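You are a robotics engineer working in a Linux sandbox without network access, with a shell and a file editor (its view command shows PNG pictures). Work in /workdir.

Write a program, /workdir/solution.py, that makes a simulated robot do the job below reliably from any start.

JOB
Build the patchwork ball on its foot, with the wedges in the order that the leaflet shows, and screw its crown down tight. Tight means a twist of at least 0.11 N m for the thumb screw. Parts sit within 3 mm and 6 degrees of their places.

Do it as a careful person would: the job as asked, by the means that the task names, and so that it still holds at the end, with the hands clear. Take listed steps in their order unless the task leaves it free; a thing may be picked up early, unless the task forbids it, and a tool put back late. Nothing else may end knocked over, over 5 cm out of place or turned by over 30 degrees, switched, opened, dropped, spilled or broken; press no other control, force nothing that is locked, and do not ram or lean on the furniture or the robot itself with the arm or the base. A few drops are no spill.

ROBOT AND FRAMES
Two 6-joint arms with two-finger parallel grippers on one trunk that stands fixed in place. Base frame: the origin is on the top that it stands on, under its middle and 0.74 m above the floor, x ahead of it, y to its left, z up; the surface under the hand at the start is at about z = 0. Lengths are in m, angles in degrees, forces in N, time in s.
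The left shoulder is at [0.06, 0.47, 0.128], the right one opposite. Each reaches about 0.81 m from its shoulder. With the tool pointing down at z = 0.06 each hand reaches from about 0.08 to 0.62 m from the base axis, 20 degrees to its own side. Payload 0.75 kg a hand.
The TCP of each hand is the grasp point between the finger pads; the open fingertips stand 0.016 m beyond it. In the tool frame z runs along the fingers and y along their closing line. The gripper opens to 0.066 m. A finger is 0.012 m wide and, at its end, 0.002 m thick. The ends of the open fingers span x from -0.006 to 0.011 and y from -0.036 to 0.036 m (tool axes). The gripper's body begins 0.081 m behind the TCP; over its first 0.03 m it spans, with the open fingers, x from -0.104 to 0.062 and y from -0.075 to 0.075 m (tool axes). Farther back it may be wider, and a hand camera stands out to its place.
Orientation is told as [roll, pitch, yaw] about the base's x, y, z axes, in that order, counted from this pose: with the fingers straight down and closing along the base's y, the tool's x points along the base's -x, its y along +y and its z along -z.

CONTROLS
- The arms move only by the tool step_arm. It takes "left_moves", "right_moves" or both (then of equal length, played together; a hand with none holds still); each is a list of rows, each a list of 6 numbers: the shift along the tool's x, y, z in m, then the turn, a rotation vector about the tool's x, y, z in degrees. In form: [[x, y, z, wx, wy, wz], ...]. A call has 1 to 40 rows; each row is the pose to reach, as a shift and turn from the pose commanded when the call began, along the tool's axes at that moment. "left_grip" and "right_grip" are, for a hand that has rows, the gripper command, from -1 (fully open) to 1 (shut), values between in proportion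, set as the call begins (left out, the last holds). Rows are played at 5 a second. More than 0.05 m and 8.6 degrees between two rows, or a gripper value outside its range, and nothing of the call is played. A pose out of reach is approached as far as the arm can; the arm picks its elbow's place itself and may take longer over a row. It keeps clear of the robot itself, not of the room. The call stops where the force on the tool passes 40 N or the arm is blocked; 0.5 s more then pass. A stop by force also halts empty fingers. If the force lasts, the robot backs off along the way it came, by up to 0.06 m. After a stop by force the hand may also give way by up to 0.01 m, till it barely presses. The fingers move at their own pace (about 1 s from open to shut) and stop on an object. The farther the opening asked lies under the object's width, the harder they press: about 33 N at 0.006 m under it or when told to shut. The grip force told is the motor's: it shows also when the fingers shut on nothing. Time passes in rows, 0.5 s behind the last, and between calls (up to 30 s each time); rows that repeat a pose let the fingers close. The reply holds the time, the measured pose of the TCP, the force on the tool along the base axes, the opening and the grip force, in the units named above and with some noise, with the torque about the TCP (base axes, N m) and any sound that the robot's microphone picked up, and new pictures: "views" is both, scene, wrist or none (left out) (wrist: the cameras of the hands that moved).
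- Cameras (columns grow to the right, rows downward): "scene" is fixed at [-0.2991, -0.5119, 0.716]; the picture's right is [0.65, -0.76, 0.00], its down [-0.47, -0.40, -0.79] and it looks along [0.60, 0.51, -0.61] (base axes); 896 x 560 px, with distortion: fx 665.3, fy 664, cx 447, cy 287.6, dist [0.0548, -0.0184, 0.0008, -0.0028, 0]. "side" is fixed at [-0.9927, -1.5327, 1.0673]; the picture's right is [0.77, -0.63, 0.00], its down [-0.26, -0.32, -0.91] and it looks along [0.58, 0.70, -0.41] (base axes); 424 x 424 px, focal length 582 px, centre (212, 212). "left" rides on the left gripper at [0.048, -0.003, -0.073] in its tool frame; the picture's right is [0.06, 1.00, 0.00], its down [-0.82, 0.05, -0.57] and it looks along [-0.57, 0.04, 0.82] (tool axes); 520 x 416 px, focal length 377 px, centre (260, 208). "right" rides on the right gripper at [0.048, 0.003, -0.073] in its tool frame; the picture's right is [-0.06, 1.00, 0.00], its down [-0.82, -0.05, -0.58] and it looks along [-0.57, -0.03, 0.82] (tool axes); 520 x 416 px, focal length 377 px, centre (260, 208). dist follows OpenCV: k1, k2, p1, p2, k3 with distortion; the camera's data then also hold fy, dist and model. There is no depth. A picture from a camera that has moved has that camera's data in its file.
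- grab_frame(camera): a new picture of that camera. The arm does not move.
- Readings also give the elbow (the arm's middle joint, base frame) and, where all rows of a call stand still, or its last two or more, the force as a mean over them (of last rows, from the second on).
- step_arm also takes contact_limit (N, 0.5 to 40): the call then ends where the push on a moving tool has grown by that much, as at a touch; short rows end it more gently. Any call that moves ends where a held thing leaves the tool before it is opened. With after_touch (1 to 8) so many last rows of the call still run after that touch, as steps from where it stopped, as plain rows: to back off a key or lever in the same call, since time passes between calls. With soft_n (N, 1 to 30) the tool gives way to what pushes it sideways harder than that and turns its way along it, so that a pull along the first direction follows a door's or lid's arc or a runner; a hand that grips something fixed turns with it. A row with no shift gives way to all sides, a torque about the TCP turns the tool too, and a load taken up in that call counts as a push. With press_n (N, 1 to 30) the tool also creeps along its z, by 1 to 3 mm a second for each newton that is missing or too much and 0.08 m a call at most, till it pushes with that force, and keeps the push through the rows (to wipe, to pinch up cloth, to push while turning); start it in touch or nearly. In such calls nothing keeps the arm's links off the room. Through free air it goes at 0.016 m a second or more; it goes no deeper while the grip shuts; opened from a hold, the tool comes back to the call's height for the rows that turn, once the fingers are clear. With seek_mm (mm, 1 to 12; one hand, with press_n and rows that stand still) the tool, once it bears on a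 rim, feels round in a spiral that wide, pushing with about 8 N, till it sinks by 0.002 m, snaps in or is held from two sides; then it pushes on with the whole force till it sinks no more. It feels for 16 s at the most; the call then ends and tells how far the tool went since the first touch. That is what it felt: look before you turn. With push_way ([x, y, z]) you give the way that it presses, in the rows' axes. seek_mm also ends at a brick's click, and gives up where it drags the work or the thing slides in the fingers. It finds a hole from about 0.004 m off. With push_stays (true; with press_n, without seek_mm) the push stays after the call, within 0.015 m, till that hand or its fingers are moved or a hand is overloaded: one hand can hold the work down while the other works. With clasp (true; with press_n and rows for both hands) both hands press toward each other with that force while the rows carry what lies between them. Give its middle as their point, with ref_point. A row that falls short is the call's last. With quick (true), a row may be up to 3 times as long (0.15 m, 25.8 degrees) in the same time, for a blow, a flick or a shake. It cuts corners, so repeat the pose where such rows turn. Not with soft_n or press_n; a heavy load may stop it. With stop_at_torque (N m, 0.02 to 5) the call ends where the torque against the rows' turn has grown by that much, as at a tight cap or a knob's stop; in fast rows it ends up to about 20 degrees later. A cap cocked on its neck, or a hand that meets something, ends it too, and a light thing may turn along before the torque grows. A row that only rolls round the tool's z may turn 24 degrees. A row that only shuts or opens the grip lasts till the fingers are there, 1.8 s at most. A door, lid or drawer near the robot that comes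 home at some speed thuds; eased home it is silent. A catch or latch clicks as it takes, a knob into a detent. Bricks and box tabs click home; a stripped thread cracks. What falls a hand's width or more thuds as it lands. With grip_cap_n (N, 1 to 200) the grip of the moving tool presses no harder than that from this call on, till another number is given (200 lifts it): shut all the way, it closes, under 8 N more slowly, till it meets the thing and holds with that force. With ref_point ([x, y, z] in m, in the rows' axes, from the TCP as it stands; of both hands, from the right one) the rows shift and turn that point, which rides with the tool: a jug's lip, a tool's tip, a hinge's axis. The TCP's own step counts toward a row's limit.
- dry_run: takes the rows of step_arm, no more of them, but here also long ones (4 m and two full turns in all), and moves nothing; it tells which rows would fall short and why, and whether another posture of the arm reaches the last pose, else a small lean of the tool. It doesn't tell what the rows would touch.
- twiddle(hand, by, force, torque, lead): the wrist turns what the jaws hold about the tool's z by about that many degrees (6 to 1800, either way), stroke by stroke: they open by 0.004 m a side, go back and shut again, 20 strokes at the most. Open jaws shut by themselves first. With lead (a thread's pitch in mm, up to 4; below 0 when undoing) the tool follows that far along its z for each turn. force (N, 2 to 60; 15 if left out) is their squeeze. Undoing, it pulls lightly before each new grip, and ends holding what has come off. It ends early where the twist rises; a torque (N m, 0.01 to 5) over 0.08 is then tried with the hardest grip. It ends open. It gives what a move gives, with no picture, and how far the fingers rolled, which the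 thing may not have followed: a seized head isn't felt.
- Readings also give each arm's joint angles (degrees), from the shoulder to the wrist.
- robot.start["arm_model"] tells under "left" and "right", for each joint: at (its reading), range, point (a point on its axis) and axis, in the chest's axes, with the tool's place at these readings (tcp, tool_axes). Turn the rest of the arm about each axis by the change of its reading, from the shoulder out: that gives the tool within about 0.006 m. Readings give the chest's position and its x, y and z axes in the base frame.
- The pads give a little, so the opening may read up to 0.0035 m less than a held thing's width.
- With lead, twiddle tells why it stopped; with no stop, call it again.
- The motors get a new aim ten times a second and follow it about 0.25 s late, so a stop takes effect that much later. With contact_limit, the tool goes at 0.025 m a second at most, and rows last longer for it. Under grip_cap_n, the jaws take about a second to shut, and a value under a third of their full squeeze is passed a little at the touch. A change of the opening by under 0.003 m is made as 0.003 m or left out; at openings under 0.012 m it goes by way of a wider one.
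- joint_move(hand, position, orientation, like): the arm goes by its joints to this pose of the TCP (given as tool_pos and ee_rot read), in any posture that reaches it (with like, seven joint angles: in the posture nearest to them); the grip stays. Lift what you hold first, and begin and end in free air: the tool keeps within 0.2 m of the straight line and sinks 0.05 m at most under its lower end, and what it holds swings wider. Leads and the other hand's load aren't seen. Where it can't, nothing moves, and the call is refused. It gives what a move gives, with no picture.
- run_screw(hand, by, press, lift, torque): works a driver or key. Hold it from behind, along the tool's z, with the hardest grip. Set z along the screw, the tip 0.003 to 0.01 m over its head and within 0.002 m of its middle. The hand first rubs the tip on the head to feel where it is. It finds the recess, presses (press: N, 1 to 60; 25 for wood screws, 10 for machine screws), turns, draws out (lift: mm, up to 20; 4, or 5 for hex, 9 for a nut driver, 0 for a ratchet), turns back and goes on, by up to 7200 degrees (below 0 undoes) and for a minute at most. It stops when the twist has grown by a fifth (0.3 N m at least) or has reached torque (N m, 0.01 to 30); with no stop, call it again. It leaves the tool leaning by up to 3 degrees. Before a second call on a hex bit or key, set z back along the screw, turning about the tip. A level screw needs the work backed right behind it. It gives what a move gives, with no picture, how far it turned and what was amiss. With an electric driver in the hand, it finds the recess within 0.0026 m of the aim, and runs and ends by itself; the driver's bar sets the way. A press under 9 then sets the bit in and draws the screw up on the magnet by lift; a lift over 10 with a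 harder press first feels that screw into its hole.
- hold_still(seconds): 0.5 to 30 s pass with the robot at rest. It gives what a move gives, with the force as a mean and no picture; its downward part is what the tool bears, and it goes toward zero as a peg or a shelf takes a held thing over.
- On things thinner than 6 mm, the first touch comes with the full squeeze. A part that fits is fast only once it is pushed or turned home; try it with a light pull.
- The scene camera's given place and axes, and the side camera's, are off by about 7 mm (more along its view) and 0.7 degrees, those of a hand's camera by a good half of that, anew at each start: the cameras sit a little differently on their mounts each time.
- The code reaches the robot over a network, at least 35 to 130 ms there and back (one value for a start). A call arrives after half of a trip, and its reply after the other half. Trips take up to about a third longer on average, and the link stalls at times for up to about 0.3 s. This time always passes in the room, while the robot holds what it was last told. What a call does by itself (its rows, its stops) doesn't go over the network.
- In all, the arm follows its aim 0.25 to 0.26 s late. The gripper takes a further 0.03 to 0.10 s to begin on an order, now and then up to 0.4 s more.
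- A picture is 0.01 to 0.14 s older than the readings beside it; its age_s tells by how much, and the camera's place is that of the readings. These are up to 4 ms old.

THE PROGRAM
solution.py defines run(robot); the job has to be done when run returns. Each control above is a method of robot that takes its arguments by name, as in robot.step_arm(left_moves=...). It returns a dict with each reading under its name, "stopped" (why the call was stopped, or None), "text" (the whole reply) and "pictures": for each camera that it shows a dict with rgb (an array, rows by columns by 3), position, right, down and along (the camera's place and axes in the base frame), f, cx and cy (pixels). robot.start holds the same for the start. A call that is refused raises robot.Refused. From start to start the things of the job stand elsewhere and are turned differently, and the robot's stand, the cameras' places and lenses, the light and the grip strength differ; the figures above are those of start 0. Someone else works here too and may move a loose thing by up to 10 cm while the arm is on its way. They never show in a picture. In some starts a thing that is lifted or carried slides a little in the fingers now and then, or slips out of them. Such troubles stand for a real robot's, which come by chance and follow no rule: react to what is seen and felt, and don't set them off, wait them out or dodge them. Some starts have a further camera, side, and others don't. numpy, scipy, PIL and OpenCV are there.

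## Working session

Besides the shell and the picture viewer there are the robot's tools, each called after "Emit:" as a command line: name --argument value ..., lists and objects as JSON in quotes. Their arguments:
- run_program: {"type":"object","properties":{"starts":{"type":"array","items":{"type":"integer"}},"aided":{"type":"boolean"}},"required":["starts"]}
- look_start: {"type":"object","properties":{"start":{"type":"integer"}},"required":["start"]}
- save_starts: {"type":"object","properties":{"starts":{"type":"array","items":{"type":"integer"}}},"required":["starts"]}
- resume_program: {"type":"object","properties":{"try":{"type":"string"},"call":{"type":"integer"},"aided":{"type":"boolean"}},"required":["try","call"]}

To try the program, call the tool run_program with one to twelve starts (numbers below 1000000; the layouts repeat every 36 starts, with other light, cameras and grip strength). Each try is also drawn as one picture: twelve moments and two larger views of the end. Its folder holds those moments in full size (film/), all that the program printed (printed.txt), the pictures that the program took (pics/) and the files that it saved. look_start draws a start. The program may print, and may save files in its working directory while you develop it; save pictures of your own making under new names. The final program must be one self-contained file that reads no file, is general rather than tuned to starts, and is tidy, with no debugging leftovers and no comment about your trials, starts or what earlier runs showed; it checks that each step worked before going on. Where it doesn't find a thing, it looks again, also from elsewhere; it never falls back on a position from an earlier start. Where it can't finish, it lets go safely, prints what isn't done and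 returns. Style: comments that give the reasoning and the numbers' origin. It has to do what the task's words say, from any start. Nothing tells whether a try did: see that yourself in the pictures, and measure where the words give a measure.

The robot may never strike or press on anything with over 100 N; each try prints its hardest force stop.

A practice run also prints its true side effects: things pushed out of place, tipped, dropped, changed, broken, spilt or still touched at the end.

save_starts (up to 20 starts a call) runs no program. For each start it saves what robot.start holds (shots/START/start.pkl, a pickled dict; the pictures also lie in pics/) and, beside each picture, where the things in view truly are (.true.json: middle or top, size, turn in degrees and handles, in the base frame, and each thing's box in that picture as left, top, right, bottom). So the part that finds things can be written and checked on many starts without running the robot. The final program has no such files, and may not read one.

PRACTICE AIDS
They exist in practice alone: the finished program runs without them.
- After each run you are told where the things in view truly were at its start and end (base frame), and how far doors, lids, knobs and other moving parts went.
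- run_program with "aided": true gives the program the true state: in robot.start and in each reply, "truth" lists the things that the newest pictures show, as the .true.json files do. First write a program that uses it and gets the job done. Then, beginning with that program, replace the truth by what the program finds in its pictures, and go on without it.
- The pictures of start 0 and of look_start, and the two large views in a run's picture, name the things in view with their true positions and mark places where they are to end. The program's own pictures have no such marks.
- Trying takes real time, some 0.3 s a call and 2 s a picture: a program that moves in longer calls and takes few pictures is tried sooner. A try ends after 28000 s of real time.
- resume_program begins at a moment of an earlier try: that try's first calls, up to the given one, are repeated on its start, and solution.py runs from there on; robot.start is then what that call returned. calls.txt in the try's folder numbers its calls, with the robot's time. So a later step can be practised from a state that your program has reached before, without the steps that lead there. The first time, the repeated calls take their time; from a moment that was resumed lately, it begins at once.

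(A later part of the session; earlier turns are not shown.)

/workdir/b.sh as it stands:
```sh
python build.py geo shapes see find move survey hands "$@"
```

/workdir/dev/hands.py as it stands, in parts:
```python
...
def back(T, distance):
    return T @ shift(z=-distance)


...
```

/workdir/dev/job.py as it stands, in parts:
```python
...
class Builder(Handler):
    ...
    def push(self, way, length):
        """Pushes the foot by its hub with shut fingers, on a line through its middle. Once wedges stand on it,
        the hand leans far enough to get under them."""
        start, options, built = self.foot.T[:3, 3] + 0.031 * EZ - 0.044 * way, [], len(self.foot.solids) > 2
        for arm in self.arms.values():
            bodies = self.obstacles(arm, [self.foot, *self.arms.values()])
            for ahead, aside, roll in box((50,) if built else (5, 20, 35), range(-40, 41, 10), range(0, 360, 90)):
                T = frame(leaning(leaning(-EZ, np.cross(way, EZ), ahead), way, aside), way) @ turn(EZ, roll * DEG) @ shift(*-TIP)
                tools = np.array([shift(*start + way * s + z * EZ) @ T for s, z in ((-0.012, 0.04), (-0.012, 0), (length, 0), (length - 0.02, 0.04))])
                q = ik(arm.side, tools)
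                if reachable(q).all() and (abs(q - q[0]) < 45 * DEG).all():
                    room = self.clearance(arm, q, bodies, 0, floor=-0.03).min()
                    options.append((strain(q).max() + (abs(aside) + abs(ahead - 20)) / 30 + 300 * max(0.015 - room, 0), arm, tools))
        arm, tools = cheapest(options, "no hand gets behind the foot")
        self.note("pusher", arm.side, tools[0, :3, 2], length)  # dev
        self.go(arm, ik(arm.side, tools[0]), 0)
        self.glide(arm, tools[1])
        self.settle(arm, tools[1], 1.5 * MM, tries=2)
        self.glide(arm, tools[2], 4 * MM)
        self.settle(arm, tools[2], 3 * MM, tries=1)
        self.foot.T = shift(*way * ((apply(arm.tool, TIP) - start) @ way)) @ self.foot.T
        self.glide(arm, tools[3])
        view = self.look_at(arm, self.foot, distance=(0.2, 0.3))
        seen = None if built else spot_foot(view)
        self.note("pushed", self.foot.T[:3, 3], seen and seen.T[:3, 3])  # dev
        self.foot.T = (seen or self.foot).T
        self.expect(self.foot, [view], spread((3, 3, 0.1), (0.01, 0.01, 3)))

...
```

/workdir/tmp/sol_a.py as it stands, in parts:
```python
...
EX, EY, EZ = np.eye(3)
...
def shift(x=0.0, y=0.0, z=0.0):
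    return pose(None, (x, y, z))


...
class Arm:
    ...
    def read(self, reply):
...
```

```bash
cd /workdir; cat dev/survey.py; cat dev/shapes.py
```

```text
from move import *  # dev
import contextlib
import copy

SIGN = {"left": 1, "right": -1}


def ball_of(point, radius):
    return point + np.r_[np.eye(3), -np.eye(3), [[0, 0, 0]]] * radius


class Surveyor(Rig):
    """Finds the things on the table and keeps track of them."""

    def __init__(self, robot):
        super().__init__(robot)
        self.foot, self.lost, self.spotted = None, [], {}

    def park(self, arm):
        self.travel(arm, ik(arm.side, shift(0.2, 0.32 * SIGN[arm.side], max(0.26, self.floor + 0.055)) @ DOWN))

    def sweep(self, arm):
        """Pictures of this arm's half of the table, from high above."""
        views = []
        for x, y in ((0.48, 0.1), (0.28, 0.05), (0.08, 0.1), (0.1, 0.3), (0.3, 0.38), (0.48, 0.38), (0.3, 0.2)):
            point = np.array([x, y * SIGN[arm.side], 0])
            q, cameras = self.viewpoints(arm, point, (0.38, 0.48), (62, 90))
            costs = 0.5 * effort(q, arm.q) + 4 * np.linalg.norm(cameras[:, :2, 3] - point[:2], axis=1)
            self.travel(arm, self.best_view(arm, q, cameras, costs, point[None], None if self.things else []), OPEN)
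            views += self.pictures(arm)
        return views

    def circle(self, arm, foot, views, count, distance, rise):
        """Adds pictures of the foot from postures as unlike the earlier ones as can be."""
        for _ in range(count):
            q, cameras = self.viewpoints(arm, foot.middle(), distance, rise)
            seen = np.array([view.readings[arm.side] for view in views if view.side == arm.side])
            novelty = np.linalg.norm((q[:, None] - seen) * (1, 1, 1, 1.5, 1.5, 0.6), axis=-1).min(1)
            points = apply(foot.T, np.array(rings((55, 17), (26, 45), sides=8)) * MM)
            self.travel(arm, self.best_view(arm, q, cameras, 0.6 * effort(q, arm.q) - 4 * novelty, points), OPEN)
            views += self.pictures(arm)

    def first_sightings(self, views):
        """Sightings of the foot by arms not yet calibrated, all referred to the one that lies most among the others."""
        for view in views:
            if view not in self.spotted:
                foot = spot_foot(view)
                self.spotted[view] = foot and Sighting(view, foot)
        sightings = [s for s in self.spotted.values() if s and s.good]
        if not sightings:
            return None, []
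        places = np.array([s.thing.T[:2, 3] for s in sightings])
        foot = sightings[np.minimum(np.linalg.norm(places[:, None] - places, axis=-1), 0.08).sum(1).argmin()].thing
        sightings = [copy.copy(s) for s in sightings]
        for s in sightings:
            eighths = np.round(to_vec(inv(s.thing.T) @ foot.T)[5] / (45 * DEG))
            s.seen, s.thing = s.seen @ turn(EZ, eighths * 45 * DEG), foot
        return foot, sightings

    def recalibrate(self, views, sightings=None):
        """Calibrates both arms on the foot and the racks; the other things go along with the nearest of those."""
        marks = [thing for thing in self.things if thing.kind in ("foot", "rack")]
        if sightings is None:
            sightings = [Sighting(view, thing, self.things, spread(4, 1)) for thing in marks
                         for view in nearest_views(views, thing.middle(), len(views))]
        sightings = [s for s in sightings if s.good]
        misses = calibrate([arm.eye for arm in self.arms.values()], sightings)
        self.note("calibrated", len(misses), np.percentile(misses, (50, 90, 100)))  # dev
        for view in views:
            view.place()
        return {side: sum(miss < 4 for s, miss in zip(sightings, misses) if s.view.side == side) for side in SIDES}

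    def survey(self):
        """Calibrates the arms and finds all things. Till then the hands stay above the tallest, the leaflet."""
        for arm in self.arms.values():
            self.anchor(arm, shift(*arm.tool[:3, 3] + (-0.03, 0.03 * SIGN[arm.side], 0.085)) @ DOWN)
        self.floor, self.things, views = 0.275, [], []
        self.park(self.right)
        for _ in range(3):
            for arm in self.arms.values():
                views += self.sweep(arm)
                foot, sightings = self.first_sightings(views)
                if foot:
                    self.circle(arm, foot, views, 4, (0.3, 0.45), (45, 90))
                self.park(arm)
            self.foot, sightings = self.first_sightings(views)
            self.things = [self.foot]
            if all(sum(s.view.side == side for s in sightings) >= 4 for side in SIDES):
                self.recalibrate(views, sightings)
                if min(self.recalibrate(views).values()) >= 4:
                    break
            self.things = []
        else:
            raise Setback("the foot isn't to be found")
        self.things += find_leaflet(TABLE_PLAN, views)
        self.things += find_slabs(TABLE_PLAN, views, "rack", 2, self.things)
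        self.recalibrate(views)
        self.things += find_block(views, self.things, self.random)
        # Closer, lower pictures tie the calibration to postures like those of the work. The hands still have to
        # clear a wedge that stands in a rack (103 mm), and the screw (138 mm) if its block hasn't been found.
        self.floor = 0.09 if self.of_kind("block") else 0.125
        for arm in (self.right, self.left):
            self.circle(arm, self.foot, views, 4, (0.2, 0.32), (35, 85))
            self.park(arm)
        self.recalibrate(views)
        self.floor = 0.045
        self.things = self.of_kind("foot", "rack", "leaflet")
        record(self, "survey", views)  # dev
        self.things += find_block(views, self.things, self.random)
        self.things += find_parts(TABLE_PLAN, views, 2 * list(CLOTHS), self.things, self.random)
        self.note("found", *[f"\n   {t.kind} {t.middle().round(3)}" for t in self.things])  # dev
        return True

    def of_kind(self, *kinds):
        return [thing for thing in self.things if thing.kind in kinds]

    def lose(self, thing):
        self.note("LOST", thing.kind)  # dev
        thing.T, thing.holder = thing.pose(self.tools), None
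        self.things.remove(thing)
        self.lost.append(thing)

    def look_round(self, point, views):
        """Adds two pictures by each hand of the table round a point, from directions that the views lack."""
        points = point + np.array(rings((50, 20), (110, 20), sides=8)) * MM
        for arm in sorted(self.arms.values(), key=lambda arm: -np.linalg.norm(point - SHOULDER[arm.side])):
            self.park(self.arms[OTHER[arm.side]])
            for _ in range(2):
                q, cameras = self.viewpoints(arm, point, (0.27, 0.38), (45, 88))
                costs = 0.3 * effort(q, arm.q) + strain(q)
                for view in views:
                    costs += 10 * np.maximum(0.5 - np.linalg.norm(unit(cameras[:, :3, 3] - point) - unit(view.T[:3, 3] - point), axis=1), 0)
                with contextlib.suppress(Setback):
                    self.travel(arm, self.best_view(arm, q, cameras, costs, points), OPEN)
                    views += self.pictures(arm)

    @contextlib.contextmanager
    def wary(self):
        """Keeps the hands high while something stands at a place not known."""
        floor, self.floor = self.floor, 0.1 if self.foot in self.things else 0.18
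        try:
            yield
        finally:
            self.floor = floor

    def find(self, kind, plan, views):
        record(self, kind, plan, views)  # dev
        if kind == "foot":
            found = find_foot(self.foot, plan, views, self.things, self.random)
        else:
            found = find_parts(plan, views, [kind], self.things, self.random)
        self.note("search", kind, len(views), *[(t.middle().round(3), np.round(getattr(t, "info", 0), 2)) for t in found])  # dev
        self.things += found
        return found

    def search(self):
        """Looks for what is lost round where it was last. The foot has to be found; a part can wait till it is due."""
        while self.lost:
            kind, point, views = self.lost[0].kind, self.lost[0].middle() * (1, 1, 0), []
            for _ in range(2):
                with self.wary():
                    self.look_round(point, views)
                if self.find(kind, Plan(point, 0.2, 4 * MM), views):
                    break
            if self.foot not in self.things and kind == "foot":
                self.search_table(kind)
            self.lost.pop(0)

    def search_table(self, kind):
        views = []
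        for _ in range(2):
            with self.wary():
                for arm in self.arms.values():
                    self.park(self.arms[OTHER[arm.side]])
                    views += self.sweep(arm)
            if self.find(kind, TABLE_PLAN, views):
                return self.of_kind(kind)
        raise Setback(f"the {kind} isn't to be found")

    def guesses(self, thing, matcher, doubt):
        """Poses to fit a thing's edges from: where it should be, then where its paints lead, ever farther off."""
        start = thing.T
        yield start
        for reach in (0.5, 1, 2):
            T = start
            if thing.holder:
                # Between the fingers a thing slides along the pads and swivels about their closing line.
                for size in (1, 0.4):
                    T = matcher.best(jiggled(np.eye(4), TIP, spread((4, 0, 4), (0, 10, 0)) * reach * size, 150, self.random) @ T)
                yield T
            yield matcher.climb(T, doubt * reach, self.random)

    def track(self, thing, views, doubt, trusted=None, along={}, slack=spread(1, 0.2), either_end=False):
        """Refines a thing's pose in new views, and that of others along with it. Returns the share of its
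        outline that the views bear out, or 0 if it isn't there."""
        record(self, thing, views, doubt, trusted, along, slack, either_end)  # dev
        before, matcher = {t: t.T for t in (thing, *along)}, Matcher(thing, views, self.things, 0.5 * MM)

        def fitted(T, wide=(), handicap=0.0):
            thing.T = T
            fit = Fit({thing: doubt, **along}, views, self.things, (*wide, 11, 8, 6, 4, 3, 2, 2), slack)
            fill, share = matcher.fill(thing.T), fit.share[thing] - handicap
            if trusted:
                fit.trust(trusted)
            # Good edges make up for paints lost in glare.
            good = fill > (0.25 if share > 0.45 else 0.5) and share > 0.3 and fit.count[thing] > 15
            self.note("track" + " TURNED" * bool(handicap), thing.kind, thing.holder, f"fill {fill:.2f} share", *[f"{fit.share[t]:.2f}" for t in before], f"n {fit.count[thing]:.0f}",  # dev
                      *[(to_vec(shift(*-t.pivot) @ inv(T) @ t.T @ shift(*t.pivot)) / spread(1, 1)).round(1) for t, T in before.items()])  # dev
            if best[0] == 0 or good and share > best[0]: sketch(self, fit, views)  # dev
            result = good * share, {t: t.T for t in before}
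            for t, T in before.items():
                t.T = T
            return max(best, result, key=lambda result: result[0])

        best = 0, before
        matcher.shade()
        for T, wide in ((T, wide) for T in self.guesses(thing, matcher, doubt) for wide in ((), (24, 16))):
            best = fitted(T, wide)
            if best[0] > {"foot": 0.4, "screw": 0.8}.get(thing.kind, 0.55):
                break
        if either_end and thing.kind in CLOTHS:
            thing.T = best[1][thing] @ END_FOR_END
            matcher.shade()
            for T in [thing.T, *[matcher.climb(thing.T, doubt, self.random) for _ in range(2)]]:
                best = fitted(T, handicap=0.02)
        for t, T in best[1].items():
            t.T = T
        return best[0]
from geo import *  # dev
from scipy.spatial import ConvexHull

# Paints, one bit each, so that a set of them is a mask.
TABLE, WHITE, BLACK, CREAM, WOOD, YELLOW, RED, BLUE = 1, 2, 4, 8, 16, 32, 64, 128
# Metal mirrors what is round it, and a wedge's bare ends are nearly cream, so these may show several paints.
ANY, STEEL, BRASS, PALE = 255, BLACK | WHITE, YELLOW | WOOD | CREAM, WOOD | CREAM
CLOTHS = {"cream": CREAM, "yellow": YELLOW, "red": RED, "blue": BLUE}


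def usual(paint):
    return np.select([paint == STEEL, paint == BRASS, paint == PALE, paint == ANY], [BLACK, YELLOW, WOOD, 0], paint)


class Solid:
    """A convex body (corners in mm). Its planes give distances and what it hides, its edges what a picture shows."""

    def __init__(self, corners, paint=BLACK, level_paint=None):
        corners = np.asarray(corners, float) * MM
        hull = ConvexHull(corners)
        self.level_paint = level_paint or paint
        self.corners = corners[hull.vertices]
        self.middle = (corners.min(0) + corners.max(0)) / 2
        self.radius = np.linalg.norm(corners - self.middle, axis=1).max()
        self.planes = np.unique(hull.equations.round(5), axis=0)
        self.paint = paint
        face, k = np.nonzero(hull.neighbors > np.arange(len(hull.neighbors))[:, None])
        normals = np.stack([hull.equations[face, :3], hull.equations[hull.neighbors[face, k], :3]], 1)
        ends = corners[np.stack([hull.simplices[face, (k + 1) % 3], hull.simplices[face, (k + 2) % 3]], 1)]
        bend = (normals[:, 0] * normals[:, 1]).sum(1)
        real = bend < 0.9999
        self.ends, self.normals, self.sharp = ends[real], normals[real], bend[real] < np.cos(35 * DEG)
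        # For both faces at an edge: its paint, and the way from the edge into it.
        self.paints = np.where(abs(self.normals[..., 2]) > 0.99, self.level_paint, paint)
        self.inward = unit(np.cross(self.normals, (self.ends[:, 1] - self.ends[:, 0])[:, None]))
        self.inward *= -np.sign((self.inward * self.normals[:, ::-1]).sum(-1, keepdims=True))
        # Points along the edges, thinned to about one in 10 mm, stand in for the body when it is carried.
        skin = np.concatenate([self.corners, *[np.linspace(a, b, 12) for a, b in self.ends]])
        self.skin = skin[np.unique((skin / 0.01).round(), axis=0, return_index=True)[1]]
        # Dots spread evenly over the faces (by golden-ratio steps), each with its share of area along its normal.
        a, b, c = corners[hull.simplices].swapaxes(0, 1)
        n = int(np.clip(hull.area / 6e-5, 24, 160))
        k = np.searchsorted(np.cumsum(np.linalg.norm(np.cross(b - a, c - a), axis=1) / 2), (np.arange(n) + 0.5) * hull.area / n)
        u, v = np.arange(n)[:, None] * np.array([0.7549, 0.5698])[:, None, None] % 1
        self.dots = a[k] + np.sqrt(u) * ((1 - v) * (b - a)[k] + v * (c - a)[k])
        self.dot_areas = hull.equations[k, :3] * hull.area / n
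        self.dot_paints = np.where(abs(hull.equations[k, 2]) > 0.99, self.level_paint, paint)

    def distance(self, points):
        """Exact in front of a face, too small beside an edge, below zero inside."""
        return (points @ self.planes[:, :3].T + self.planes[:, 3]).max(-1)

    def hides(self, eye, points, margin):
        """Which lines of sight pass within margin of the body."""
        a = self.planes[:, :3] @ eye + self.planes[:, 3] - margin
        b = points @ self.planes[:, :3].T + self.planes[:, 3] - margin
        t = a / (a - b + 1e-12)
        enter = np.where(a > 0, np.where(b > 0, 2, t), 0).max(-1)
        return enter < np.where((a <= 0) & (b > 0), t, 1).min(-1)

    def edges(self, eye):
        """Outline and creases seen from eye: their ends, the way into the face shown, the paints on both sides."""
        facing = (unit(eye - self.ends[:, :1]) * self.normals).sum(-1)
        front, back = facing.max(1), facing.min(1)
        i = np.nonzero((front > 0) & ((back <= 0) | (self.sharp & (back > 0.12))))[0]
        k = facing[i].argmax(1)
        face, beside = self.paints[i, k], np.where(front[i] > 0.12, 0, self.paint)
        inner, outer = face | beside, np.where(back[i] > 0, self.paints[i, 1 - k], ANY & ~usual(face) & ~usual(beside))
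        return self.ends[i], self.inward[i, k] - 0.05 * self.normals[i, k], inner, outer


class Rod(Solid):
    """The screw's shaft. It mirrors what is round it, so that each of its sides alone is easily mistaken;
    its middle line is given in their place, with no paint on either side."""

    RADIUS = 3 * MM

    def __init__(self, length):
        super().__init__(rings((3, 0), (3, 1.8 - length), (1.4, -length), sides=12), ANY)
        self.axis = np.outer((0, 2 - length), EZ) * MM

    def edges(self, eye):
        edges = super().edges(eye)
        rim = edges[0][:, :, 2].max(1) < -MM
        return [np.r_[old[rim], [new]] for old, new in zip(edges, (self.axis, unit(np.cross(eye, EZ)), 0, 0))]


class Hole:
    """A dark opening in a wooden top, given by its rim (mm)."""

    def __init__(self, rim):
        rim = np.asarray(rim, float) * MM
        self.ends = np.stack([rim, np.roll(rim, 1, 0)], 1)
        self.inward = unit(rim.mean(0) - self.ends.mean(1))

    def edges(self, eye):
        n = len(self.ends) if unit(eye - self.ends[0, 0])[2] > 0.15 else 0
        return self.ends[:n], self.inward[:n], np.zeros(n, int), np.full(n, WOOD)


def box(x, y, z):
    return [(a, b, c) for a in x for b in y for c in z]


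def rings(*levels, sides=32):
    """Corners of a turned body, from (radius, height) pairs."""
    grow = 2 / (1 + np.cos(np.pi / sides))
    return [r * grow * heading(a) + z * EZ for r, z in levels for a in np.arange(sides) * 2 * np.pi / sides]


def slot(T):
    return Hole(apply(T, [(-6.3, -3.3, 0), (6.3, -3.3, 0), (6.3, 3.3, 0), (-6.3, 3.3, 0)]))


def wedge_corners():
    """A wedge's frame: on the ball's axis, level with its bottom face, x outward. Its back is an eighth of a
    sphere of radius 55 round z = 39; the inner face is at x = 13.5; the sides stand 0.4 off the sector's."""
    corners = box([13.5], (-5.15, 5.15), (0, 85))
    for lat in np.linspace(np.arcsin(-39 / 55), np.arcsin(46 / 55), 13):
        r = 55 * np.cos(lat)
        half = 22.5 * DEG - 0.4 / r
        corners += [r * heading(a) + (39 + 55 * np.sin(lat)) * EZ for a in np.linspace(-half, half, 5)]
    return corners


# Sizes of the kit, in mm, from fitting these models to close-up pictures.
HUB_TOP, CROWN_SEAT, SCREW_SEAT, TENON = 44 * MM, 128 * MM, 151 * MM, 12 * MM
TENON_TIP = np.array([26, 0, -12]) * MM
TENON_SOLID = Solid(box((20, 32), (-3, 3), (-9, 0)) + box((21, 31), (-2, 2), [-12]), WOOD)
CROWN_PLACE, SCREW_PLACE = shift(0, -0.030, 0.036), shift(0, 0.033, 0.1215)  # on the block
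# Above its seat, the screw stands at 11 mm on the hub's top, and at 8 mm in the hole's mouth, where the thread begins.
ON_HUB, ON_THREAD = 11 * MM, 8 * MM
RACK_SLOTS = np.array(box((-38, 38), (-35.5, 40.5), [18]))
SHAPES = {
    **{name: [Solid(wedge_corners(), paint, PALE), TENON_SOLID] for name, paint in CLOTHS.items()},
    "foot": [Solid(rings((61.9, 2), (61.9, 16)), WOOD), Solid(rings((40.2, 16), (40.2, 44)), WOOD),
             Hole(rings((3.2, 44), sides=8)), *[slot(turn(EZ, k * 45 * DEG) @ shift(26, 0, 44)) for k in range(8)]],
    "rack": [Solid(box((-70, 70), (-69, 69), (0, 18)), WOOD), *[slot(shift(*p) @ turn(EZ, 90 * DEG)) for p in RACK_SLOTS]],
    "crown": [Solid(rings((30.1, 0), (30.1, 2), (10.3, 9)), STEEL), Solid(rings((10.3, 9), (10.3, 23), sides=24), STEEL),
              Solid(rings((13, -0.5), (13, -5), (11, -9), sides=24), WOOD)],
    "screw": [Solid(rings((13, 2), (13, 16), sides=24), BRASS), Rod(118)],
    "block": [Solid(box((-30, 30), (-63, 63), (0, 36)), WOOD)],
    "leaflet": [Solid(box((-210, 210), (-96.5, 96.5), [0]) + box((-210, 210), [0], [265]), WHITE)],
}


# The camera pole between the arms, and the arms' plinths.
FIXTURES = [(Solid(rings((48, 0), (48, 60), (38, 130), sides=12)), np.eye(4)),
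            (Solid(rings((35, 100), sides=8) + [p + (-350, 0, 0) for p in rings((80, 700), sides=8)]), np.eye(4)),
            *[(Solid(rings((95, 0), (75, 100), sides=12) + box([-190], (-100, 100), (0, 70))), shift(*s[:2]))
              for s in SHOULDER.values()]]
# The robot holds its hands about 33 mm off each plinth and the joint on it (measured with dry_run); 3 mm to spare.
KEEP_OUT = [(Solid(corners), shift(*s[:2])) for s in SHOULDER.values() for corners in (
    rings((66, 0), (66, 135), (40, 159), sides=12),
    [p + corner for corner in box((-150, 81), (-71, 71), (0, 61)) for p in rings((36, 0), (25, 25), (1, 36), sides=12)])]
# It holds them off the pole too, the more so higher up.
KEEP_OUT += [(Solid(rings((54, 0), (54, 130), sides=12)), np.eye(4)),
             (Solid(rings((45, 100), sides=8) + [p + (-350, 0, 0) for p in rings((115, 700), sides=8)]), np.eye(4))]


# The point between the fingertips, in the tool's frame: their ends span x from -6 to 11 mm, so it is off the axis.
TIP = np.array([2.5, 0, 16]) * MM


def finger(sign):
    """In the tool's frame, shut: 12 mm wide and 2 thick at its tip, toed in by 3.5 degrees."""
    corners = box((-6, 6), (0, 1.9), [0]) + box((-19.5, 19.5), (4, 28), [-62]) + box((-24, 24), (5, 28), (-78, -97))
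    return Solid(np.multiply(corners, (1, sign, 1)) + TIP / MM)


def beads(corners):
    """Balls (middle, radius) that stand in for a box."""
    low, high = np.min(corners, 0), np.max(corners, 0)
    r = (high - low).min() / 2
    axes = [np.linspace(a + r, b - r, int((b - a - 2 * r) / (1.2 * r)) + 2) if b - a > 2.3 * r else [(a + b) / 2]
            for a, b in zip(low, high)]
    return [(*p, 1.2 * r) for p in box(*axes)]


# The arm's boxes in the frames of its links: upper arm (at the shoulder), forearm (at the elbow) and tool.
# The tool's are the rail, the motor and wrist, the hand camera, and the empty camera mount opposite.
LINK_BOXES = [
    [box((-30, 45), (-38, 38), (-30, 300)), box((0, 90), (-45, 45), (255, 335))],
    [box((-28, 28), (-34, 34), (-20, 320))],
    [box((-25, 25), (-76, 76), (-116, -81)), box((-36, 32), (-32, 32), (-215, -116)), box((42, 64), (-11, 11), (-92, -70)),
     box((-115, -40), (-26, 26), (-155, -105))],
]
LINK_SOLIDS = [[Solid(b) for b in boxes] for boxes in LINK_BOXES]
LINK_BALLS = [np.array([ball for b in boxes for ball in beads(b)]) * MM for boxes in LINK_BOXES]
FINGERS = {sign: finger(sign) for sign in (-1, 1)}
FINGER_BALLS = np.array([(2.5 + x, 0.06 * d + r, 16 - d, r)
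                         for d, n in ((1, 4), (4, 4), (8, 3), (13, 3), (19, 3), (27, 3), (37, 3), (49, 3), (63, 3), (82, 3))
                         for r in [min(0.9 + 0.185 * d, 11)]
                         for x in np.linspace(-1, 1, n) * (min(6 + 0.225 * d, 24) - 0.8 * r)]) * MM


def links(side, q):
    """Frames of the upper arm, the forearm and the tool."""
    elbow, _, tool = chain(side, q)
    upper, forearm = np.zeros((2,) + tool.shape)
    waist = spin(2, q[..., 0])
    upper[..., :3, :3], upper[..., :3, 3] = waist @ spin(1, q[..., 1]), SHOULDER[side]
    forearm[..., :3, :3], forearm[..., :3, 3] = waist @ spin(1, q[..., 1] + q[..., 2]), elbow
    upper[..., 3, 3] = forearm[..., 3, 3] = 1
    return upper, forearm, tool


def finger_bodies(tool, gap):
    return [(solid, tool @ shift(y=sign * gap / 2)) for sign, solid in FINGERS.items()]


def arm_bodies(side, q, gap):
    """An arm as a list of bodies: (solid, pose)."""
    frames = links(side, q)
    return [(s, T) for solids, T in zip(LINK_SOLIDS, frames) for s in solids] + finger_bodies(frames[2], gap)


class Thing:
    """A part of the kit. T is its pose: in the base frame, or in the tool's frame while an arm holds it."""

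    holder = grip = None

    def __init__(self, kind, T):
        self.kind, self.T = kind, T
        self.parts = list(SHAPES[kind])
        self.solids = [part for part in self.parts if isinstance(part, Solid)]
        self.pivot = self.solids[0].middle

    def take_on(self, solids, T):
        """Makes solids, set at T in its frame, a part of this thing."""
        added = [Solid(apply(T, solid.corners) / MM, solid.paint, solid.level_paint) for solid in solids]
        self.parts, self.solids = self.parts + added, self.solids + added

    def pose(self, tools=None):
        return self.T if self.holder is None else tools[self.holder] @ self.T

    def middle(self, tools=None):
        return apply(self.pose(tools), self.pivot)

    def bodies(self, tools=None):
        return [(solid, self.pose(tools)) for solid in self.solids]
```

```bash
cd /workdir; python - <<'E'
p='dev/job.py'; s=open(p).read()
old="""                tools = np.array([shift(*start + way * s + z * EZ) @ T for s, z in ((-0.012, 0.04), (-0.012, 0), (length, 0), (length - 0.02, 0.04))])
"""
new="""                tools = np.array([back(shift(*start + way * s) @ T, off)
                                  for s, off in ((-0.012, 0.045), (-0.012, 0), (length, 0), (length - 0.02, 0.045))])
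"""
assert old in s
open(p,'w').write(s.replace(old,new))
E
sh b.sh job tools main; export OMP_NUM_THREADS=1
(timeout 560 python dev/plan.py 25 17 14 23 18 30 > tmp/p1.txt 2>&1 &) ; timeout 560 python dev/plan.py 34 5 8 7 12 21 > tmp/p2.txt 2>&1; sleep 5; cat tmp/p1.txt tmp/p2.txt | cut -c1-250
```

```text
25  UU ph ph p ph ph ph phh phh p p  sim 641 cpu 31
17  U ph ph ph ph phh ph phh phh p p  sim 642 cpu 28
14  U phh ph phh ph phh ph phh ph p p  sim 703 cpu 35
23  pdU ph phh phh ph ph phhh ph phh p p  sim 731 cpu 34
18  UU ph phh ph phh phh phhh ph phh p p  sim 738 cpu 37
30  pdUU ph ph ph ph ph phh phh phh p p  sim 707 cpu 37
34  pdUU ph phh phh ph phh ph ph ph p p  sim 713 cpu 34
5  pdUU ph ph ph ph phh phh phh ph p p  sim 711 cpu 45
8  pdUU ph ph p ph phh ph phh phh p p  sim 667 cpu 37
7  U ph phh phh phhh phh ph phh phh p p  sim 742 cpu 38
12  U ph ph p ph phh ph phh phh p p  sim 653 cpu 31
21  pdU ph ph ph phh ph ph phh! phh p p {"SETBACK no free way for the left arm ['advance', 'set_in', 'travel']"} sim 710 cpu 35
```

```bash
cd /workdir; export OMP_NUM_THREADS=1
(timeout 570 python dev/plan.py 0 1 2 3 4 6 9 10 11 13 15 16 > tmp/p1.txt 2>&1 &) ; timeout 570 python dev/plan.py 19 20 22 24 26 27 28 29 31 32 33 35 > tmp/p2.txt 2>&1; sleep 8; cat tmp/p1.txt tmp/p2.txt | cut -c1-250
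```

```text
0   ph ph ph ph phh phh phh phh p p  sim 675 cpu 28
1   ph ph phh ph ph phh phh phh p p  sim 653 cpu 32
2   ph ph ph ph phh phh phh phh p p  sim 670 cpu 40
3   ph ph ph p ph phh phh phh p p  sim 607 cpu 32
4   ph ph phh ph phh phh phh phh p p  sim 701 cpu 30
6   phh ph ph ph phh phh phh ph p p  sim 700 cpu 35
9   ph phh phh ph phh ph ph phh p p  sim 670 cpu 33
10   pdph phh phh ph phh phh phh phh p p  sim 733 cpu 36
11   p p!hh ph ph phh phh phh phh p p {"SETBACK no free way for the right arm ['advance', 'hand_over', 'travel']"} sim 690 cpu 40
13   ph ph ph ph phh phh phh phh p p  sim 684 cpu 34
15   ph ph ph ph phh phh phh phh p p  sim 654 cpu 23
19  U ph ph phh phh ph phh phh phh p p  sim 697 cpu 33
20   phh p ph ph ph phh ph ph p p  sim 625 cpu 31
22   phh ph ph phh phhh ph phh phh p p  sim 733 cpu 37
24   phh ph ph ph phh phh phh phh p p  sim 677 cpu 29
26   ph ph ph ph phh phh ph phh p p  sim 646 cpu 29
27  U ph phh ph phh phh phh ph ph p p  sim 698 cpu 29
28   ph ph phh phh ph phh phh phh p p  sim 681 cpu 34
29   ph ph phh p phh phh phh phh p p  sim 649 cpu 32
31   phh ph ph ph ph phh phh ph p p  sim 656 cpu 31
32   ph ph ph phh ph phh phh phh p p  sim 643 cpu 35
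33   phh phh phh phh phh phhh phh ph p p  sim 742 cpu 26
35   p phh phhh phh phh phh phh ph p p  sim 718 cpu 21
```

```bash
cd /workdir; cat dev/find.py
```

```text
from see import *  # dev
from scipy.optimize import least_squares


class Plan:
    """A grid over a piece of the table, onto which pictures are laid as if seen from straight above."""

    def __init__(self, middle, half, cell):
        nx, ny = (np.broadcast_to(half, 2) / cell).astype(int)
        self.xy, self.cell = np.mgrid[-nx:nx + 1, -ny:ny + 1].transpose(1, 2, 0) * cell + middle[:2], cell

    def lay(self, view, image, z, mode=cv2.INTER_NEAREST):
        return view.sample(image, view.project(np.dstack([self.xy, np.full(self.xy.shape[:2], z)])), mode)

    def under(self, things, margin):
        mask = np.zeros(self.xy.shape[:2], np.uint8)
        for solid, T in bodies_of([thing for thing in things if not thing.holder]):
            cells = (apply(T, solid.corners)[:, :2] - self.xy[0, 0]) / self.cell
            cv2.fillConvexPoly(mask, cv2.convexHull(np.int32(cells[:, ::-1] + 0.5)), 1)
        return cv2.distanceTransform(1 - mask, cv2.DIST_L2, 5) <= margin / self.cell

    def stencil(self, half):
        n = int(half / self.cell)
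        return np.mgrid[-n:n + 1, -n:n + 1] * self.cell

    def peak(self, score):
        return self.xy[np.unravel_index(score.argmax(), score.shape)]


TABLE_PLAN = Plan(np.array([0.3, 0]), (0.45, 0.6), 4 * MM)


def correlate(image, kernel):
    return cv2.filter2D(image, -1, kernel.astype(np.float32), borderType=cv2.BORDER_CONSTANT)


def spot_foot(view):
    """Where a view shows the bare foot, or None. The eight dark slots make a wave round a ring of wood: its
    strength marks the place and its phase gives the turn, even while the camera's pose is some degrees off."""
    ahead = view.ray(view.centre)
    if ahead[2] > -0.3:
        return None
    plan = Plan(view.T[:3, 3] + ahead * (HUB_TOP - view.T[2, 3]) / ahead[2], 0.36, 1.5 * MM)
    light = np.log(plan.lay(view, view.rgb[..., 0], HUB_TOP, cv2.INTER_LINEAR).astype(np.float32) + 20)
    dark = np.clip(cv2.morphologyEx(light, cv2.MORPH_BLACKHAT, np.ones((9, 9))), 0, 0.7)
    x, y = plan.stencil(0.04)
    r = np.hypot(x, y)
    ring = abs(r - 0.026) < 0.006
    kernel = ring * np.exp(8j * np.arctan2(y, x)) / ring.sum()
    wave = correlate(dark, kernel.real) + 1j * correlate(dark, kernel.imag)
    wood = correlate(np.float32(plan.lay(view, view.paints, HUB_TOP) & WOOD > 0), (r < 0.038) / (r < 0.038).sum())
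    score = abs(wave) * (wood > 0.6)
    if score.max() < 0.05:
        return None
    return Thing("foot", shift(*plan.peak(score)) @ turn(EZ, np.angle(wave.flat[score.argmax()]) / 8))


class Sighting:
    """How a thing that stands on the table lies before a hand camera, measured in one view alone."""

    def __init__(self, view, thing, others=(), slack=spread(10, 3)):
        fit = Fit({thing: spread(0.001, 0.001)}, [view], others, (9, 7, 5, 3, 2, 2), slack)
        camera, weight = fit.cameras[view]
        self.view, self.thing, self.seen = view, thing, inv(camera) @ thing.T
        self.good = fit.share[thing] > 0.3 and fit.count[thing] > 50
        # Twelve numbers describe an arm to about 0.3 mm and 0.1 degrees, so no sighting counts for more than that.
        doubt = np.linalg.inv(weight + np.diag(spread(30, 10) ** -2)) + np.diag(spread(0.3, 0.1) ** 2)
        self.whiten = np.linalg.cholesky(np.linalg.inv(doubt)).T

    def miss(self):
        D = self.seen @ inv(self.thing.T) @ self.view.eye.camera(self.view.readings[self.view.side])
        return self.whiten @ np.r_[D[:3, 3], (D[[2, 0, 1], [1, 2, 0]] - D[[1, 2, 0], [2, 0, 1]]) / 2]


def calibrate(eyes, sightings):
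    """Finds the arms' errors, and the places of the things sighted, that make all sightings agree.
    Returns each sighting's remaining miss, in standard deviations."""
    things = list({sighting.thing: None for sighting in sightings})
    starts = [thing.T for thing in things]

    def misses(x):
        for eye, errors in zip(eyes, x[:12 * len(eyes)].reshape(-1, 12)):
            eye.errors = errors * Eye.SPREAD
        for thing, T, (dx, dy, angle) in zip(things, starts, x[12 * len(eyes):].reshape(-1, 3) * 0.1):
            thing.T = shift(dx, dy) @ T @ turn(EZ, angle)
        each = np.array([sighting.miss() for sighting in sightings])
        return np.r_[(each / (1 + (each ** 2).sum(1, keepdims=True) / tolerance ** 2) ** 0.4).ravel(), x]

    x = np.r_[np.concatenate([eye.errors / Eye.SPREAD for eye in eyes]), np.zeros(3 * len(things))]
    for tolerance in (30, 4):
        x = least_squares(misses, x, xtol=1e-3, ftol=1e-3).x
    misses(x)
    return np.array([np.linalg.norm(sighting.miss()) for sighting in sightings])


def bodies_of(things, tools=None):
    return [body for thing in things for body in thing.bodies(tools)]


def explained(view, paint, others):
    """The pixels that show this paint where one of the other things accounts for it."""
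    return (view.paints & paint > 0) & view.shadow([(solid, T) for solid, T in bodies_of(others, view.tools)
                                                    if paint in (usual(solid.paint), usual(solid.level_paint))])


def laid(plan, views, z, others):
    """The paints that the views show at height z over each cell; none where something taller is in the way."""
    layers = []
    for view in views:
        tall = [(s, T) for s, T in bodies_of(others, view.tools) + FIXTURES if apply(T, s.corners)[:, 2].max() > z + 0.015]
        layers.append(plan.lay(view, view.paints * ~(view.shadow(view.robot, 6) | view.shadow(tall)), z))
    return np.array(layers)


def votes(layers, paint):
    """From 1, where all views show the paint, to -1, where none does; 0 where none sees."""
    seen = (layers > 0).sum(0)
    return np.float32((2 * (layers & paint > 0).sum(0) - seen) / (seen + 0.3))


def rectangle(plan, values, half, angles, halo=lambda x, y: 1):
    """The best place for a rectangle that is to have high values in it, and low ones within halo(x, y) round it."""
    best = (-1, None)
    for angle in np.arange(*angles, 4) * DEG:
        x, y = np.tensordot(turn(EZ, -angle)[:2, :2], plan.stencil(np.hypot(*half) + 0.03), 1)
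        beyond = np.maximum(abs(x) - half[0], abs(y) - half[1])
        inside, outside = beyond < 0, (beyond > 0) * (beyond < 0.015) * halo(x, y)
        score = correlate(values, 0.6 * inside / inside.sum() - 0.4 * outside / outside.sum())
        if score.max() > best[0]:
            best = score.max(), shift(*plan.peak(score)) @ turn(EZ, angle)
    return best


def nearest_views(views, point, count, others=()):
    """The views that show a point from nearest, taken from directions that differ."""
    ranked = []
    for view in views:
        around = point + np.r_[np.eye(3), -np.eye(3)] * 0.022
        shown = view.inside(view.project(around)) & ~view.hidden(around, view.robot + bodies_of(others, view.tools), MM)
        if shown.sum() >= 3:
            ranked.append((view, shown.mean() ** 2 / np.linalg.norm(view.T[:3, 3] - point), unit(view.T[:3, 3] - point)))
    chosen = []
    while ranked and len(chosen) < count:
        novelty = [min([np.linalg.norm(way - old[2]) for old in chosen] + [0.5]) + 0.25 for _, _, way in ranked]
        chosen.append(ranked.pop(int(np.argmax([n * item[1] for n, item in zip(novelty, ranked)]))))
    return [view for view, _, _ in chosen]


def find_slabs(plan, views, kind, count, others):
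    """Racks or the block: wooden rectangles. Of a rack's four quarter turns, its slots tell the right one."""
    top, found = SHAPES[kind][0].corners.max(0), []
    wood = votes(laid(plan, views, top[2], others), WOOD | (BLACK if kind == "block" else 0))
    for _ in range(count):
        wood[plan.under([*others, *found], 3 * MM)] = 0
        score, T = rectangle(plan, wood, top[:2], (0, 90 if kind == "rack" else 180))
        if score < 0.45:
            break
        tries = [Thing(kind, T @ turn(EZ, k * 90 * DEG)) for k in range(4 if kind == "rack" else 1)]
        near = nearest_views(views, T[:3, 3] + top[2] * EZ, 5, others)
        found.append(max(tries, key=lambda thing: Fit({thing: FLAT}, near, others, slack=spread(2, 0.3)).count[thing]))
    return found


FLAT = spread((10, 10, 0.01), (0.01, 0.01, 5))


def find_leaflet(plan, views):
    """The leaflet's front edge: a strip that is white in all views, with bare table before it and at its ends."""
    layers = laid(plan, views, 0, [])
    white = np.where((layers == TABLE).any(0), -1, votes(layers, WHITE) > -0.5)
    score, T = rectangle(plan, np.float32(white), (0.21, 0.025), (-130, -50), lambda x, y: (y < 0.02) * (1 + 3 * (abs(x) > 0.21)))
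    return [Thing("leaflet", T @ shift(y=0.0965 - 0.025))] if score > 0.4 else []


def grain(view, scale):
    """The way that lines run round each pixel, as a vector at twice their angle: 1 long where they are bold."""
    light = np.log(view.rgb.mean(2, dtype=np.float32) + 20)
    square = -(cv2.Sobel(light, -1, 1, 0) + 1j * cv2.Sobel(light, -1, 0, 1)) ** 2
    sums = cv2.GaussianBlur(np.dstack([square.real, square.imag, abs(square)]), (0, 0), 1.5 * MM * scale)
    return sums[..., :2] / (sums[..., 2:] + 0.15)


class Matcher:
    """Scores poses of a thing by the paints that the views show where it would be: 1 if all are right.
    The screw's shaft has no paint of its own, and is scored by the lines that run along it."""

    def __init__(self, thing, views, others, blur=0.0):
        self.thing, self.views, self.others = thing, views, [other for other in others if other is not thing]
        solids = [solid for solid in thing.solids if solid.paint != ANY]
        dots, areas, paints = (np.concatenate([getattr(s, name) for s in solids]) for name in ("dots", "dot_areas", "dot_paints"))
        # A face that lies against another of the thing's solids never shows.
        bare = np.min([solid.distance(dots + 3 * MM * unit(areas)) for solid in solids], 0) > 0
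        self.shaft = slice(bare.sum(), None)
        self.dots = np.concatenate([dots[bare], *[np.linspace(*rod.axis, 16)[1:] for rod in thing.solids if rod.paint == ANY]])
        self.areas, self.lit = areas[bare], np.ones((len(views), len(self.dots)))
        paints, self.layer = np.unique(paints[bare], return_inverse=True)
        self.maps = [self.chart(view, paints, blur) for view in views]

    def chart(self, view, paints, blur):
        """What each pixel counts for each paint, and for a shaft; nothing where the thing would be hidden."""
        middle = self.thing.middle(view.tools)
        scale = view.f / np.linalg.norm(middle - view.T[:3, 3])
        reach = np.linalg.norm(self.dots - self.thing.pivot, axis=1).max() + 0.04
        clear = ~view.screened(view.robot + bodies_of(self.others, view.tools), 2 * MM, middle, reach)
        robot, layers = view.shadow(view.robot + FIXTURES, 4), []
        for paint in paints:
            # Closing the patch takes in the cloth's print and the metal's gleams.
            disc = cv2.getStructuringElement(cv2.MORPH_ELLIPSE, (2 * int(3 * MM * scale) + 1,) * 2)
            patch = cv2.morphologyEx(np.uint8(view.paints & usual(paint) > 0), cv2.MORPH_CLOSE, disc)
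            value = np.select([view.paints == TABLE, patch > 0, view.paints & paint > 0, view.paints == WHITE],
                              [-1.2, 1, 0.2, 0.3 if paint == CREAM else -0.3], -0.6)
            value[explained(view, usual(paint), self.others) | robot & (view.paints & STEEL > 0)] = 0
            layers.append(np.pad(cv2.GaussianBlur(np.float32(value * clear), (0, 0), 0.7 + blur * scale), 1))
        lines = None
        if len(self.dots[self.shaft]):
            lines = np.dstack([2 * grain(view, scale), np.full(clear.shape, -0.6)]) * (clear & ~view.shadow(view.robot, 4))[..., None]
            lines = np.pad(cv2.GaussianBlur(np.float32(lines), (0, 0), (blur + MM) * scale), ((1, 1), (1, 1), (0, 0)))
        return np.vstack(layers), lines, view.f / scale

    def shade(self):
        """Leaves out what the thing's other solids, or the things round it, hide as it now stands."""
        for view, lit in zip(self.views, self.lit):
            T = self.thing.pose(view.tools)
            solids = [(solid, T) for solid in self.thing.solids if solid.paint != ANY]
            lit[:] = ~view.hidden(apply(T, self.dots), solids + bodies_of(self.others, view.tools), 0)
            lit[:len(self.areas)][((self.dots[:len(self.areas)] - apply(inv(T), view.T[:3, 3])) * self.areas).sum(1) > 0] = 1

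    def fill(self, T):
        """The score of one pose, as a part of the best that it could have with what the views show of it."""
        return self.score(T[None])[0] / (self.score(T[None], abs)[0] + 0.03)

    def best(self, poses):
        return poses[self.score(poses).argmax()]

    def climb(self, T, size, random):
        """The best pose within about size of T."""
        for part in (1, 0.7, 0.5, 0.35, 0.25):
            T = self.best(jiggled(T, self.thing.pivot, size * part, 150, random))
        return T

    def score(self, poses, change=lambda values: values):
        total = 0.0
        for view, lit, (values, lines, distance) in zip(self.views, self.lit, self.maps):
            M = np.float32(inv(view.T) @ (view.tools[self.thing.holder] if self.thing.holder else np.eye(4)) @ poses)
            p = np.float32(self.dots) @ M[:, :3, :3].swapaxes(1, 2) + M[:, None, :3, 3]
            middle = M[:, :3, 3] + M[:, :3, :3] @ self.thing.pivot
            toward = -(unit(middle)[:, None] @ M[:, :3, :3])[:, 0]
            shown = np.maximum(toward @ self.areas.T, 0) * distance ** 2 / (middle ** 2).sum(1, keepdims=True)
            uv = view.f * p[..., :2] / np.maximum(p[..., 2:], 0.02) + view.centre + 1
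            spots = np.clip(uv, 0, view.size + 1)
            faces = spots[:, :len(self.areas)] + np.outer(self.layer, (0, view.size[1] + 2))
            # A convex body's shadow is a quarter of its surface, on average.
            score = (shown * change(view.sample(values, faces, cv2.INTER_LINEAR))) @ lit[:len(self.areas)]
            score /= np.linalg.norm(self.areas, axis=1).sum() / 4
            if lines is not None:
                x, y = unit(uv[:, -1] - uv[:, -2]).T
                along = view.sample(lines, spots[:, self.shaft], cv2.INTER_LINEAR) @ np.c_[x * x - y * y, 2 * x * y, np.ones(len(x))][..., None]
                score = (score + (change(along[..., 0]) * lit[self.shaft]).mean(1) * np.sqrt(1.01 - toward[:, 2] ** 2)) / 2
            total += score
        return total / len(self.views)


def jiggled(T, pivot, size, n, random):
    """T, and n poses scattered round it."""
    steps = np.r_[np.zeros((1, 6)), random.normal(0, 1, (n, 6)) * size * random.uniform(0.2, 1.2, (n, 1))]
    D = np.tile(np.eye(4), (n + 1, 1, 1))
    D[:, :3, :3], D[:, :3, 3] = Rotation.from_rotvec(steps[:, 3:]).as_matrix(), steps[:, :3] + pivot
    return T @ D @ shift(*-pivot)


def lowest(thing, poses):
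    corners = np.concatenate([solid.corners for solid in thing.solids])
    return (poses[..., 2, :3] @ corners.T).min(-1) + poses[..., 2, 3]


def resting_attitudes(kind):
    """How a part may rest on the table, each with a handicap. A wedge mostly lies on its back or on a side, and
    may lean on something; the crown stands on either end, or leans on its knob and rim; the screw lies on its tip and head."""
    if kind in CLOTHS:
        tilts = [(turn(EY, pitch * DEG) @ turn(EX, roll * DEG) @ turn(EY, 90 * DEG), 0.03 * (pitch != 0 or abs(roll) not in (0, 112.5)))
                 for roll in (0, -35, 35, -75, 75, -112.5, 112.5) for pitch in (0, -28, 28)]
    else:
        tilts = [(turn(EY, pitch * DEG), 0) for pitch in ((0, 133, 180) if kind == "crown" else (85,))]
    return [(turn(EZ, yaw * DEG) @ T, handicap) for T, handicap in tilts for yaw in range(0, 360, 4 if kind == "screw" else 15)]


def perches(kind, others):
    """The poses in which a part may stand in a rack, on the block or on the ball."""
    if kind in CLOTHS:
        places = {"rack": [shift(*place * MM) @ turn(EZ, angle * DEG) @ shift(-TENON_TIP[0]) for place in RACK_SLOTS for angle in (-90, 90)]}
    elif kind == "crown":
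        places = {"block": [CROWN_PLACE], "foot": [shift(z=CROWN_SEAT)]}
    else:
        places = {"block": [SCREW_PLACE], "foot": [shift(z=SCREW_SEAT + ON_HUB)]}
    return [other.T @ T for other in others for T in places.get(other.kind, ())]


def placed(thing, rotations, points):
    """Poses that have a thing's middle at points, or as much higher as keeps it out of the table."""
    poses = np.array(rotations)
    poses[:, :3, 3] = points - poses[:, :3, :3] @ thing.pivot
    poses[:, 2, 3] -= np.minimum(lowest(thing, poses), 0)
    return poses


def best_apart(poses, scores, count):
    """The best poses whose attitudes differ."""
    chosen = []
    for T in poses[np.argsort(-scores)[:200]]:
        if len(chosen) < count and all(apart(T, other)[1] > 50 * DEG for other in chosen):
            chosen.append(T)
    return chosen


END_FOR_END = shift(z=0.081) @ turn(EX, np.pi)  # a wedge looks much the same so turned
ANY_ATTITUDE = np.array([pose(R) for R in Rotation.random(1500, 0).as_matrix()])


def fit_part(kind, point, views, others, random):
    """The part that lies or stands within 25 mm of a point, if the views bear one out."""
    part = Thing(kind, shift(*point - SHAPES[kind][0].middle))
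    coarse, fine = Matcher(part, views, others, 3 * MM), Matcher(part, views, others)
    perched = [T for T in perches(kind, others) if np.linalg.norm(apply(T, part.pivot)[:2] - point[:2]) < 0.035]

    def possible(T):
        """Unless it is about on a perch, a part lies no higher than on the foot's hub, and outside all else."""
        middle = apply(T, part.pivot)
        return (any(np.linalg.norm(middle - apply(P, part.pivot)) < 0.025 and T[:3, 2] @ P[:3, 2] > 0.95 for P in perched)
                or lowest(part, T) < 0.05 and all(solid.distance(apply(inv(B), middle)) > 0 for solid, B in bodies_of(others, views[0].tools)))

    def worth(poses):
        low = lowest(part, poses)
        return fine.score(poses) - 20 * np.maximum(-0.002 - low, 0) - 3 * np.clip(low - 0.007, 0, 0.02)

    def refined(seeds, count):
        for size in (1, 0.8, 0.6, 0.45, 0.3, 0.2):
            clouds = [jiggled(seed, part.pivot, spread(4, 9) * size, 80, random) for seed in seeds]
            seeds = [cloud[worth(cloud).argmax()] for cloud in clouds]
        return [seeds[k] for k in np.argsort(-worth(np.array(seeds)))[:count]]

    def fitted(seeds):
        for part.T in seeds:
            fit = Fit({part: spread(4, 8)}, views, others, (4, 3, 2, 2), spread(1, 0.15))
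            yield possible(part.T) * max(worth(part.T[None])[0], 0.01) * fit.share[part], part.T, fit

    places = point + box(*[np.linspace(-0.018, 0.018, 4 if kind in CLOTHS else 7)] * 2, [-0.025])
    attitudes, handicaps = map(np.array, zip(*resting_attitudes(kind)))
    poses = np.array([placed(part, attitudes, place) for place in places])
    scores = np.array([coarse.score(batch) for batch in poses]) - handicaps
    seeds = refined(best_apart(poses[scores.argmax(0), np.arange(len(attitudes))], scores.max(0), 8), 4)
    results = list(fitted(seeds + perched))
    if not any(merit and fit.share[part] > 0.5 for merit, _, fit in results):
        # It may have fallen anyhow, onto anything: first where its middle is, then how it is turned.
        places = np.concatenate([places + z * EZ for z in np.arange(0.01, 0.08, 0.012)])
        middle = places[np.argmax([coarse.score(placed(part, ANY_ATTITUDE[:60], place)).mean() for place in places])]
        poses = np.concatenate([placed(part, ANY_ATTITUDE, middle + random.normal(0, 0.005, (1500, 3))) for _ in range(4)])
        seeds = refined(best_apart(poses, coarse.score(poses), 10), 4)
        results += fitted(seeds + refined([T @ END_FOR_END for T in seeds], 2 * (kind in CLOTHS)))
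    merit, part.T, fit = max(results, key=lambda result: result[0])
    fine.shade()
    part.results, part.score, part.near, part.info = results, merit, views, (fine.fill(part.T), fit.share[part], fit.count[part])  # dev
    # Good edges make up for a shaded side that takes on the colour of what is near.
    good = fine.fill(part.T) > (0.35 if fit.share[part] > 0.4 else 0.5) and fit.share[part] > 0.28 and fit.count[part] > 45
    return part if merit and good else None


def find_parts(plan, views, kinds, others, random):
    """Parts of these kinds that are not among the other things; the boldest colours are taken first."""
    low, high = (laid(plan, views, z, others) for z in (0.022, 0.065))
    # Only a patch of a part's size counts, and only on the table: other things stand about the room.
    green = cv2.morphologyEx(np.uint8((low == TABLE).any(0)), cv2.MORPH_OPEN, np.ones((7, 7)))
    table = cv2.fillConvexPoly(0 * green, cv2.convexHull(cv2.findNonZero(green)), 1) if green.any() else green
    found = []
    for kind in sorted(set(kinds), key=lambda kind: -SHAPES[kind][0].paint):
        paint = YELLOW if kind == "screw" else SHAPES[kind][0].paint
        blurred = [[cv2.GaussianBlur(votes(layers, paint), (0, 0), size / plan.cell) for size in (0.009, 0.035)]
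                   for layers in (low, high)]
        seen = np.max([np.minimum(patch + 0.3, patch - around - 0.3) for patch, around in blurred], 0)
        seen[cv2.erode(table, np.ones((9, 9))) == 0] = -1
        # The crown and the screw may stand too high to show up so; their own places are looked at first.
        points = [] if kind in CLOTHS else [apply(T, SHAPES[kind][0].middle) for T in perches(kind, others)]
        for _ in range(kinds.count(kind) + len(points) + 4):
            known = [*others, *found]
            seen[plan.under([thing for thing in known if thing.kind in (kind, "leaflet", "crown", "screw")], 6 * MM)] = -1
            if seen.max() < 0 and not points or sum(part.kind == kind for part in found) == kinds.count(kind):
                break
            if points:
                point = points.pop()
            else:
                point = np.r_[plan.peak(seen), 0.025]
                seen[np.linalg.norm(plan.xy - point[:2], axis=-1) < 0.025] = -1
            near = nearest_views(views, point, 4, known)
            part = near and fit_part(kind, point, near, known, random)
            found += [part] if part else []
    return found


def fit_standing(thing, turns, places, views, others, random):
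    """Fits a thing that stands on the table, from the best of some turns and places: by its paints first, then by
    its edges. Returns the share of those that the views bear out."""
    start, coarse, fine, options = thing.T, Matcher(thing, views, others, 5 * MM), Matcher(thing, views, others, MM), []
    for yaw in turns:
        thing.T = start @ turn(EZ, yaw * DEG)
        coarse.shade()
        T = coarse.best(np.array([shift(*place - start[:2, 3]) for place in places]) @ thing.T)
        options.append((coarse.score(T[None])[0], T))
    thing.T, results = max(options, key=lambda option: option[0])[1], []
    fine.shade()
    T = fine.climb(thing.T, spread((8, 8, 0), (0, 0, 12)), random)
    for thing.T in [T @ turn(EZ, yaw * DEG) for yaw in (0, -12, 12)]:
        fit = Fit({thing: FLAT}, views, others, slack=spread(2, 0.3))
        results.append((fit.share[thing], thing.T))
    share, thing.T = max(results, key=lambda result: result[0])
    return share


def find_foot(foot, plan, views, others, random):
    """The foot again, with whatever has been built on it by now."""
    near, start = nearest_views(views, foot.middle(), 4, others) or views, foot.T
    if fit_standing(foot, range(0, 360, 30), plan.xy[::4, ::4].reshape(-1, 2), near, others, random) > 0.33:
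        return [foot]
    foot.T = start
    return []


def find_block(views, others, random):
    """The block with the crown and the screw. They hide much of it, so all three are fitted as one, either way round."""
    for whole in find_slabs(TABLE_PLAN, views, "block", 1, others):
        whole.take_on(SHAPES["crown"][:2], CROWN_PLACE)
        whole.take_on(SHAPES["screw"][:1], SCREW_PLACE)
        near = nearest_views(views, whole.middle() + 0.05 * EZ, 5)
        share = fit_standing(whole, (0, 180), Plan(whole.middle(), 0.025, 6 * MM).xy.reshape(-1, 2), near, others, random)
        whole.share = share  # dev
        return [Thing("block", whole.T), Thing("crown", whole.T @ CROWN_PLACE), Thing("screw", whole.T @ SCREW_PLACE)]
    return []
```

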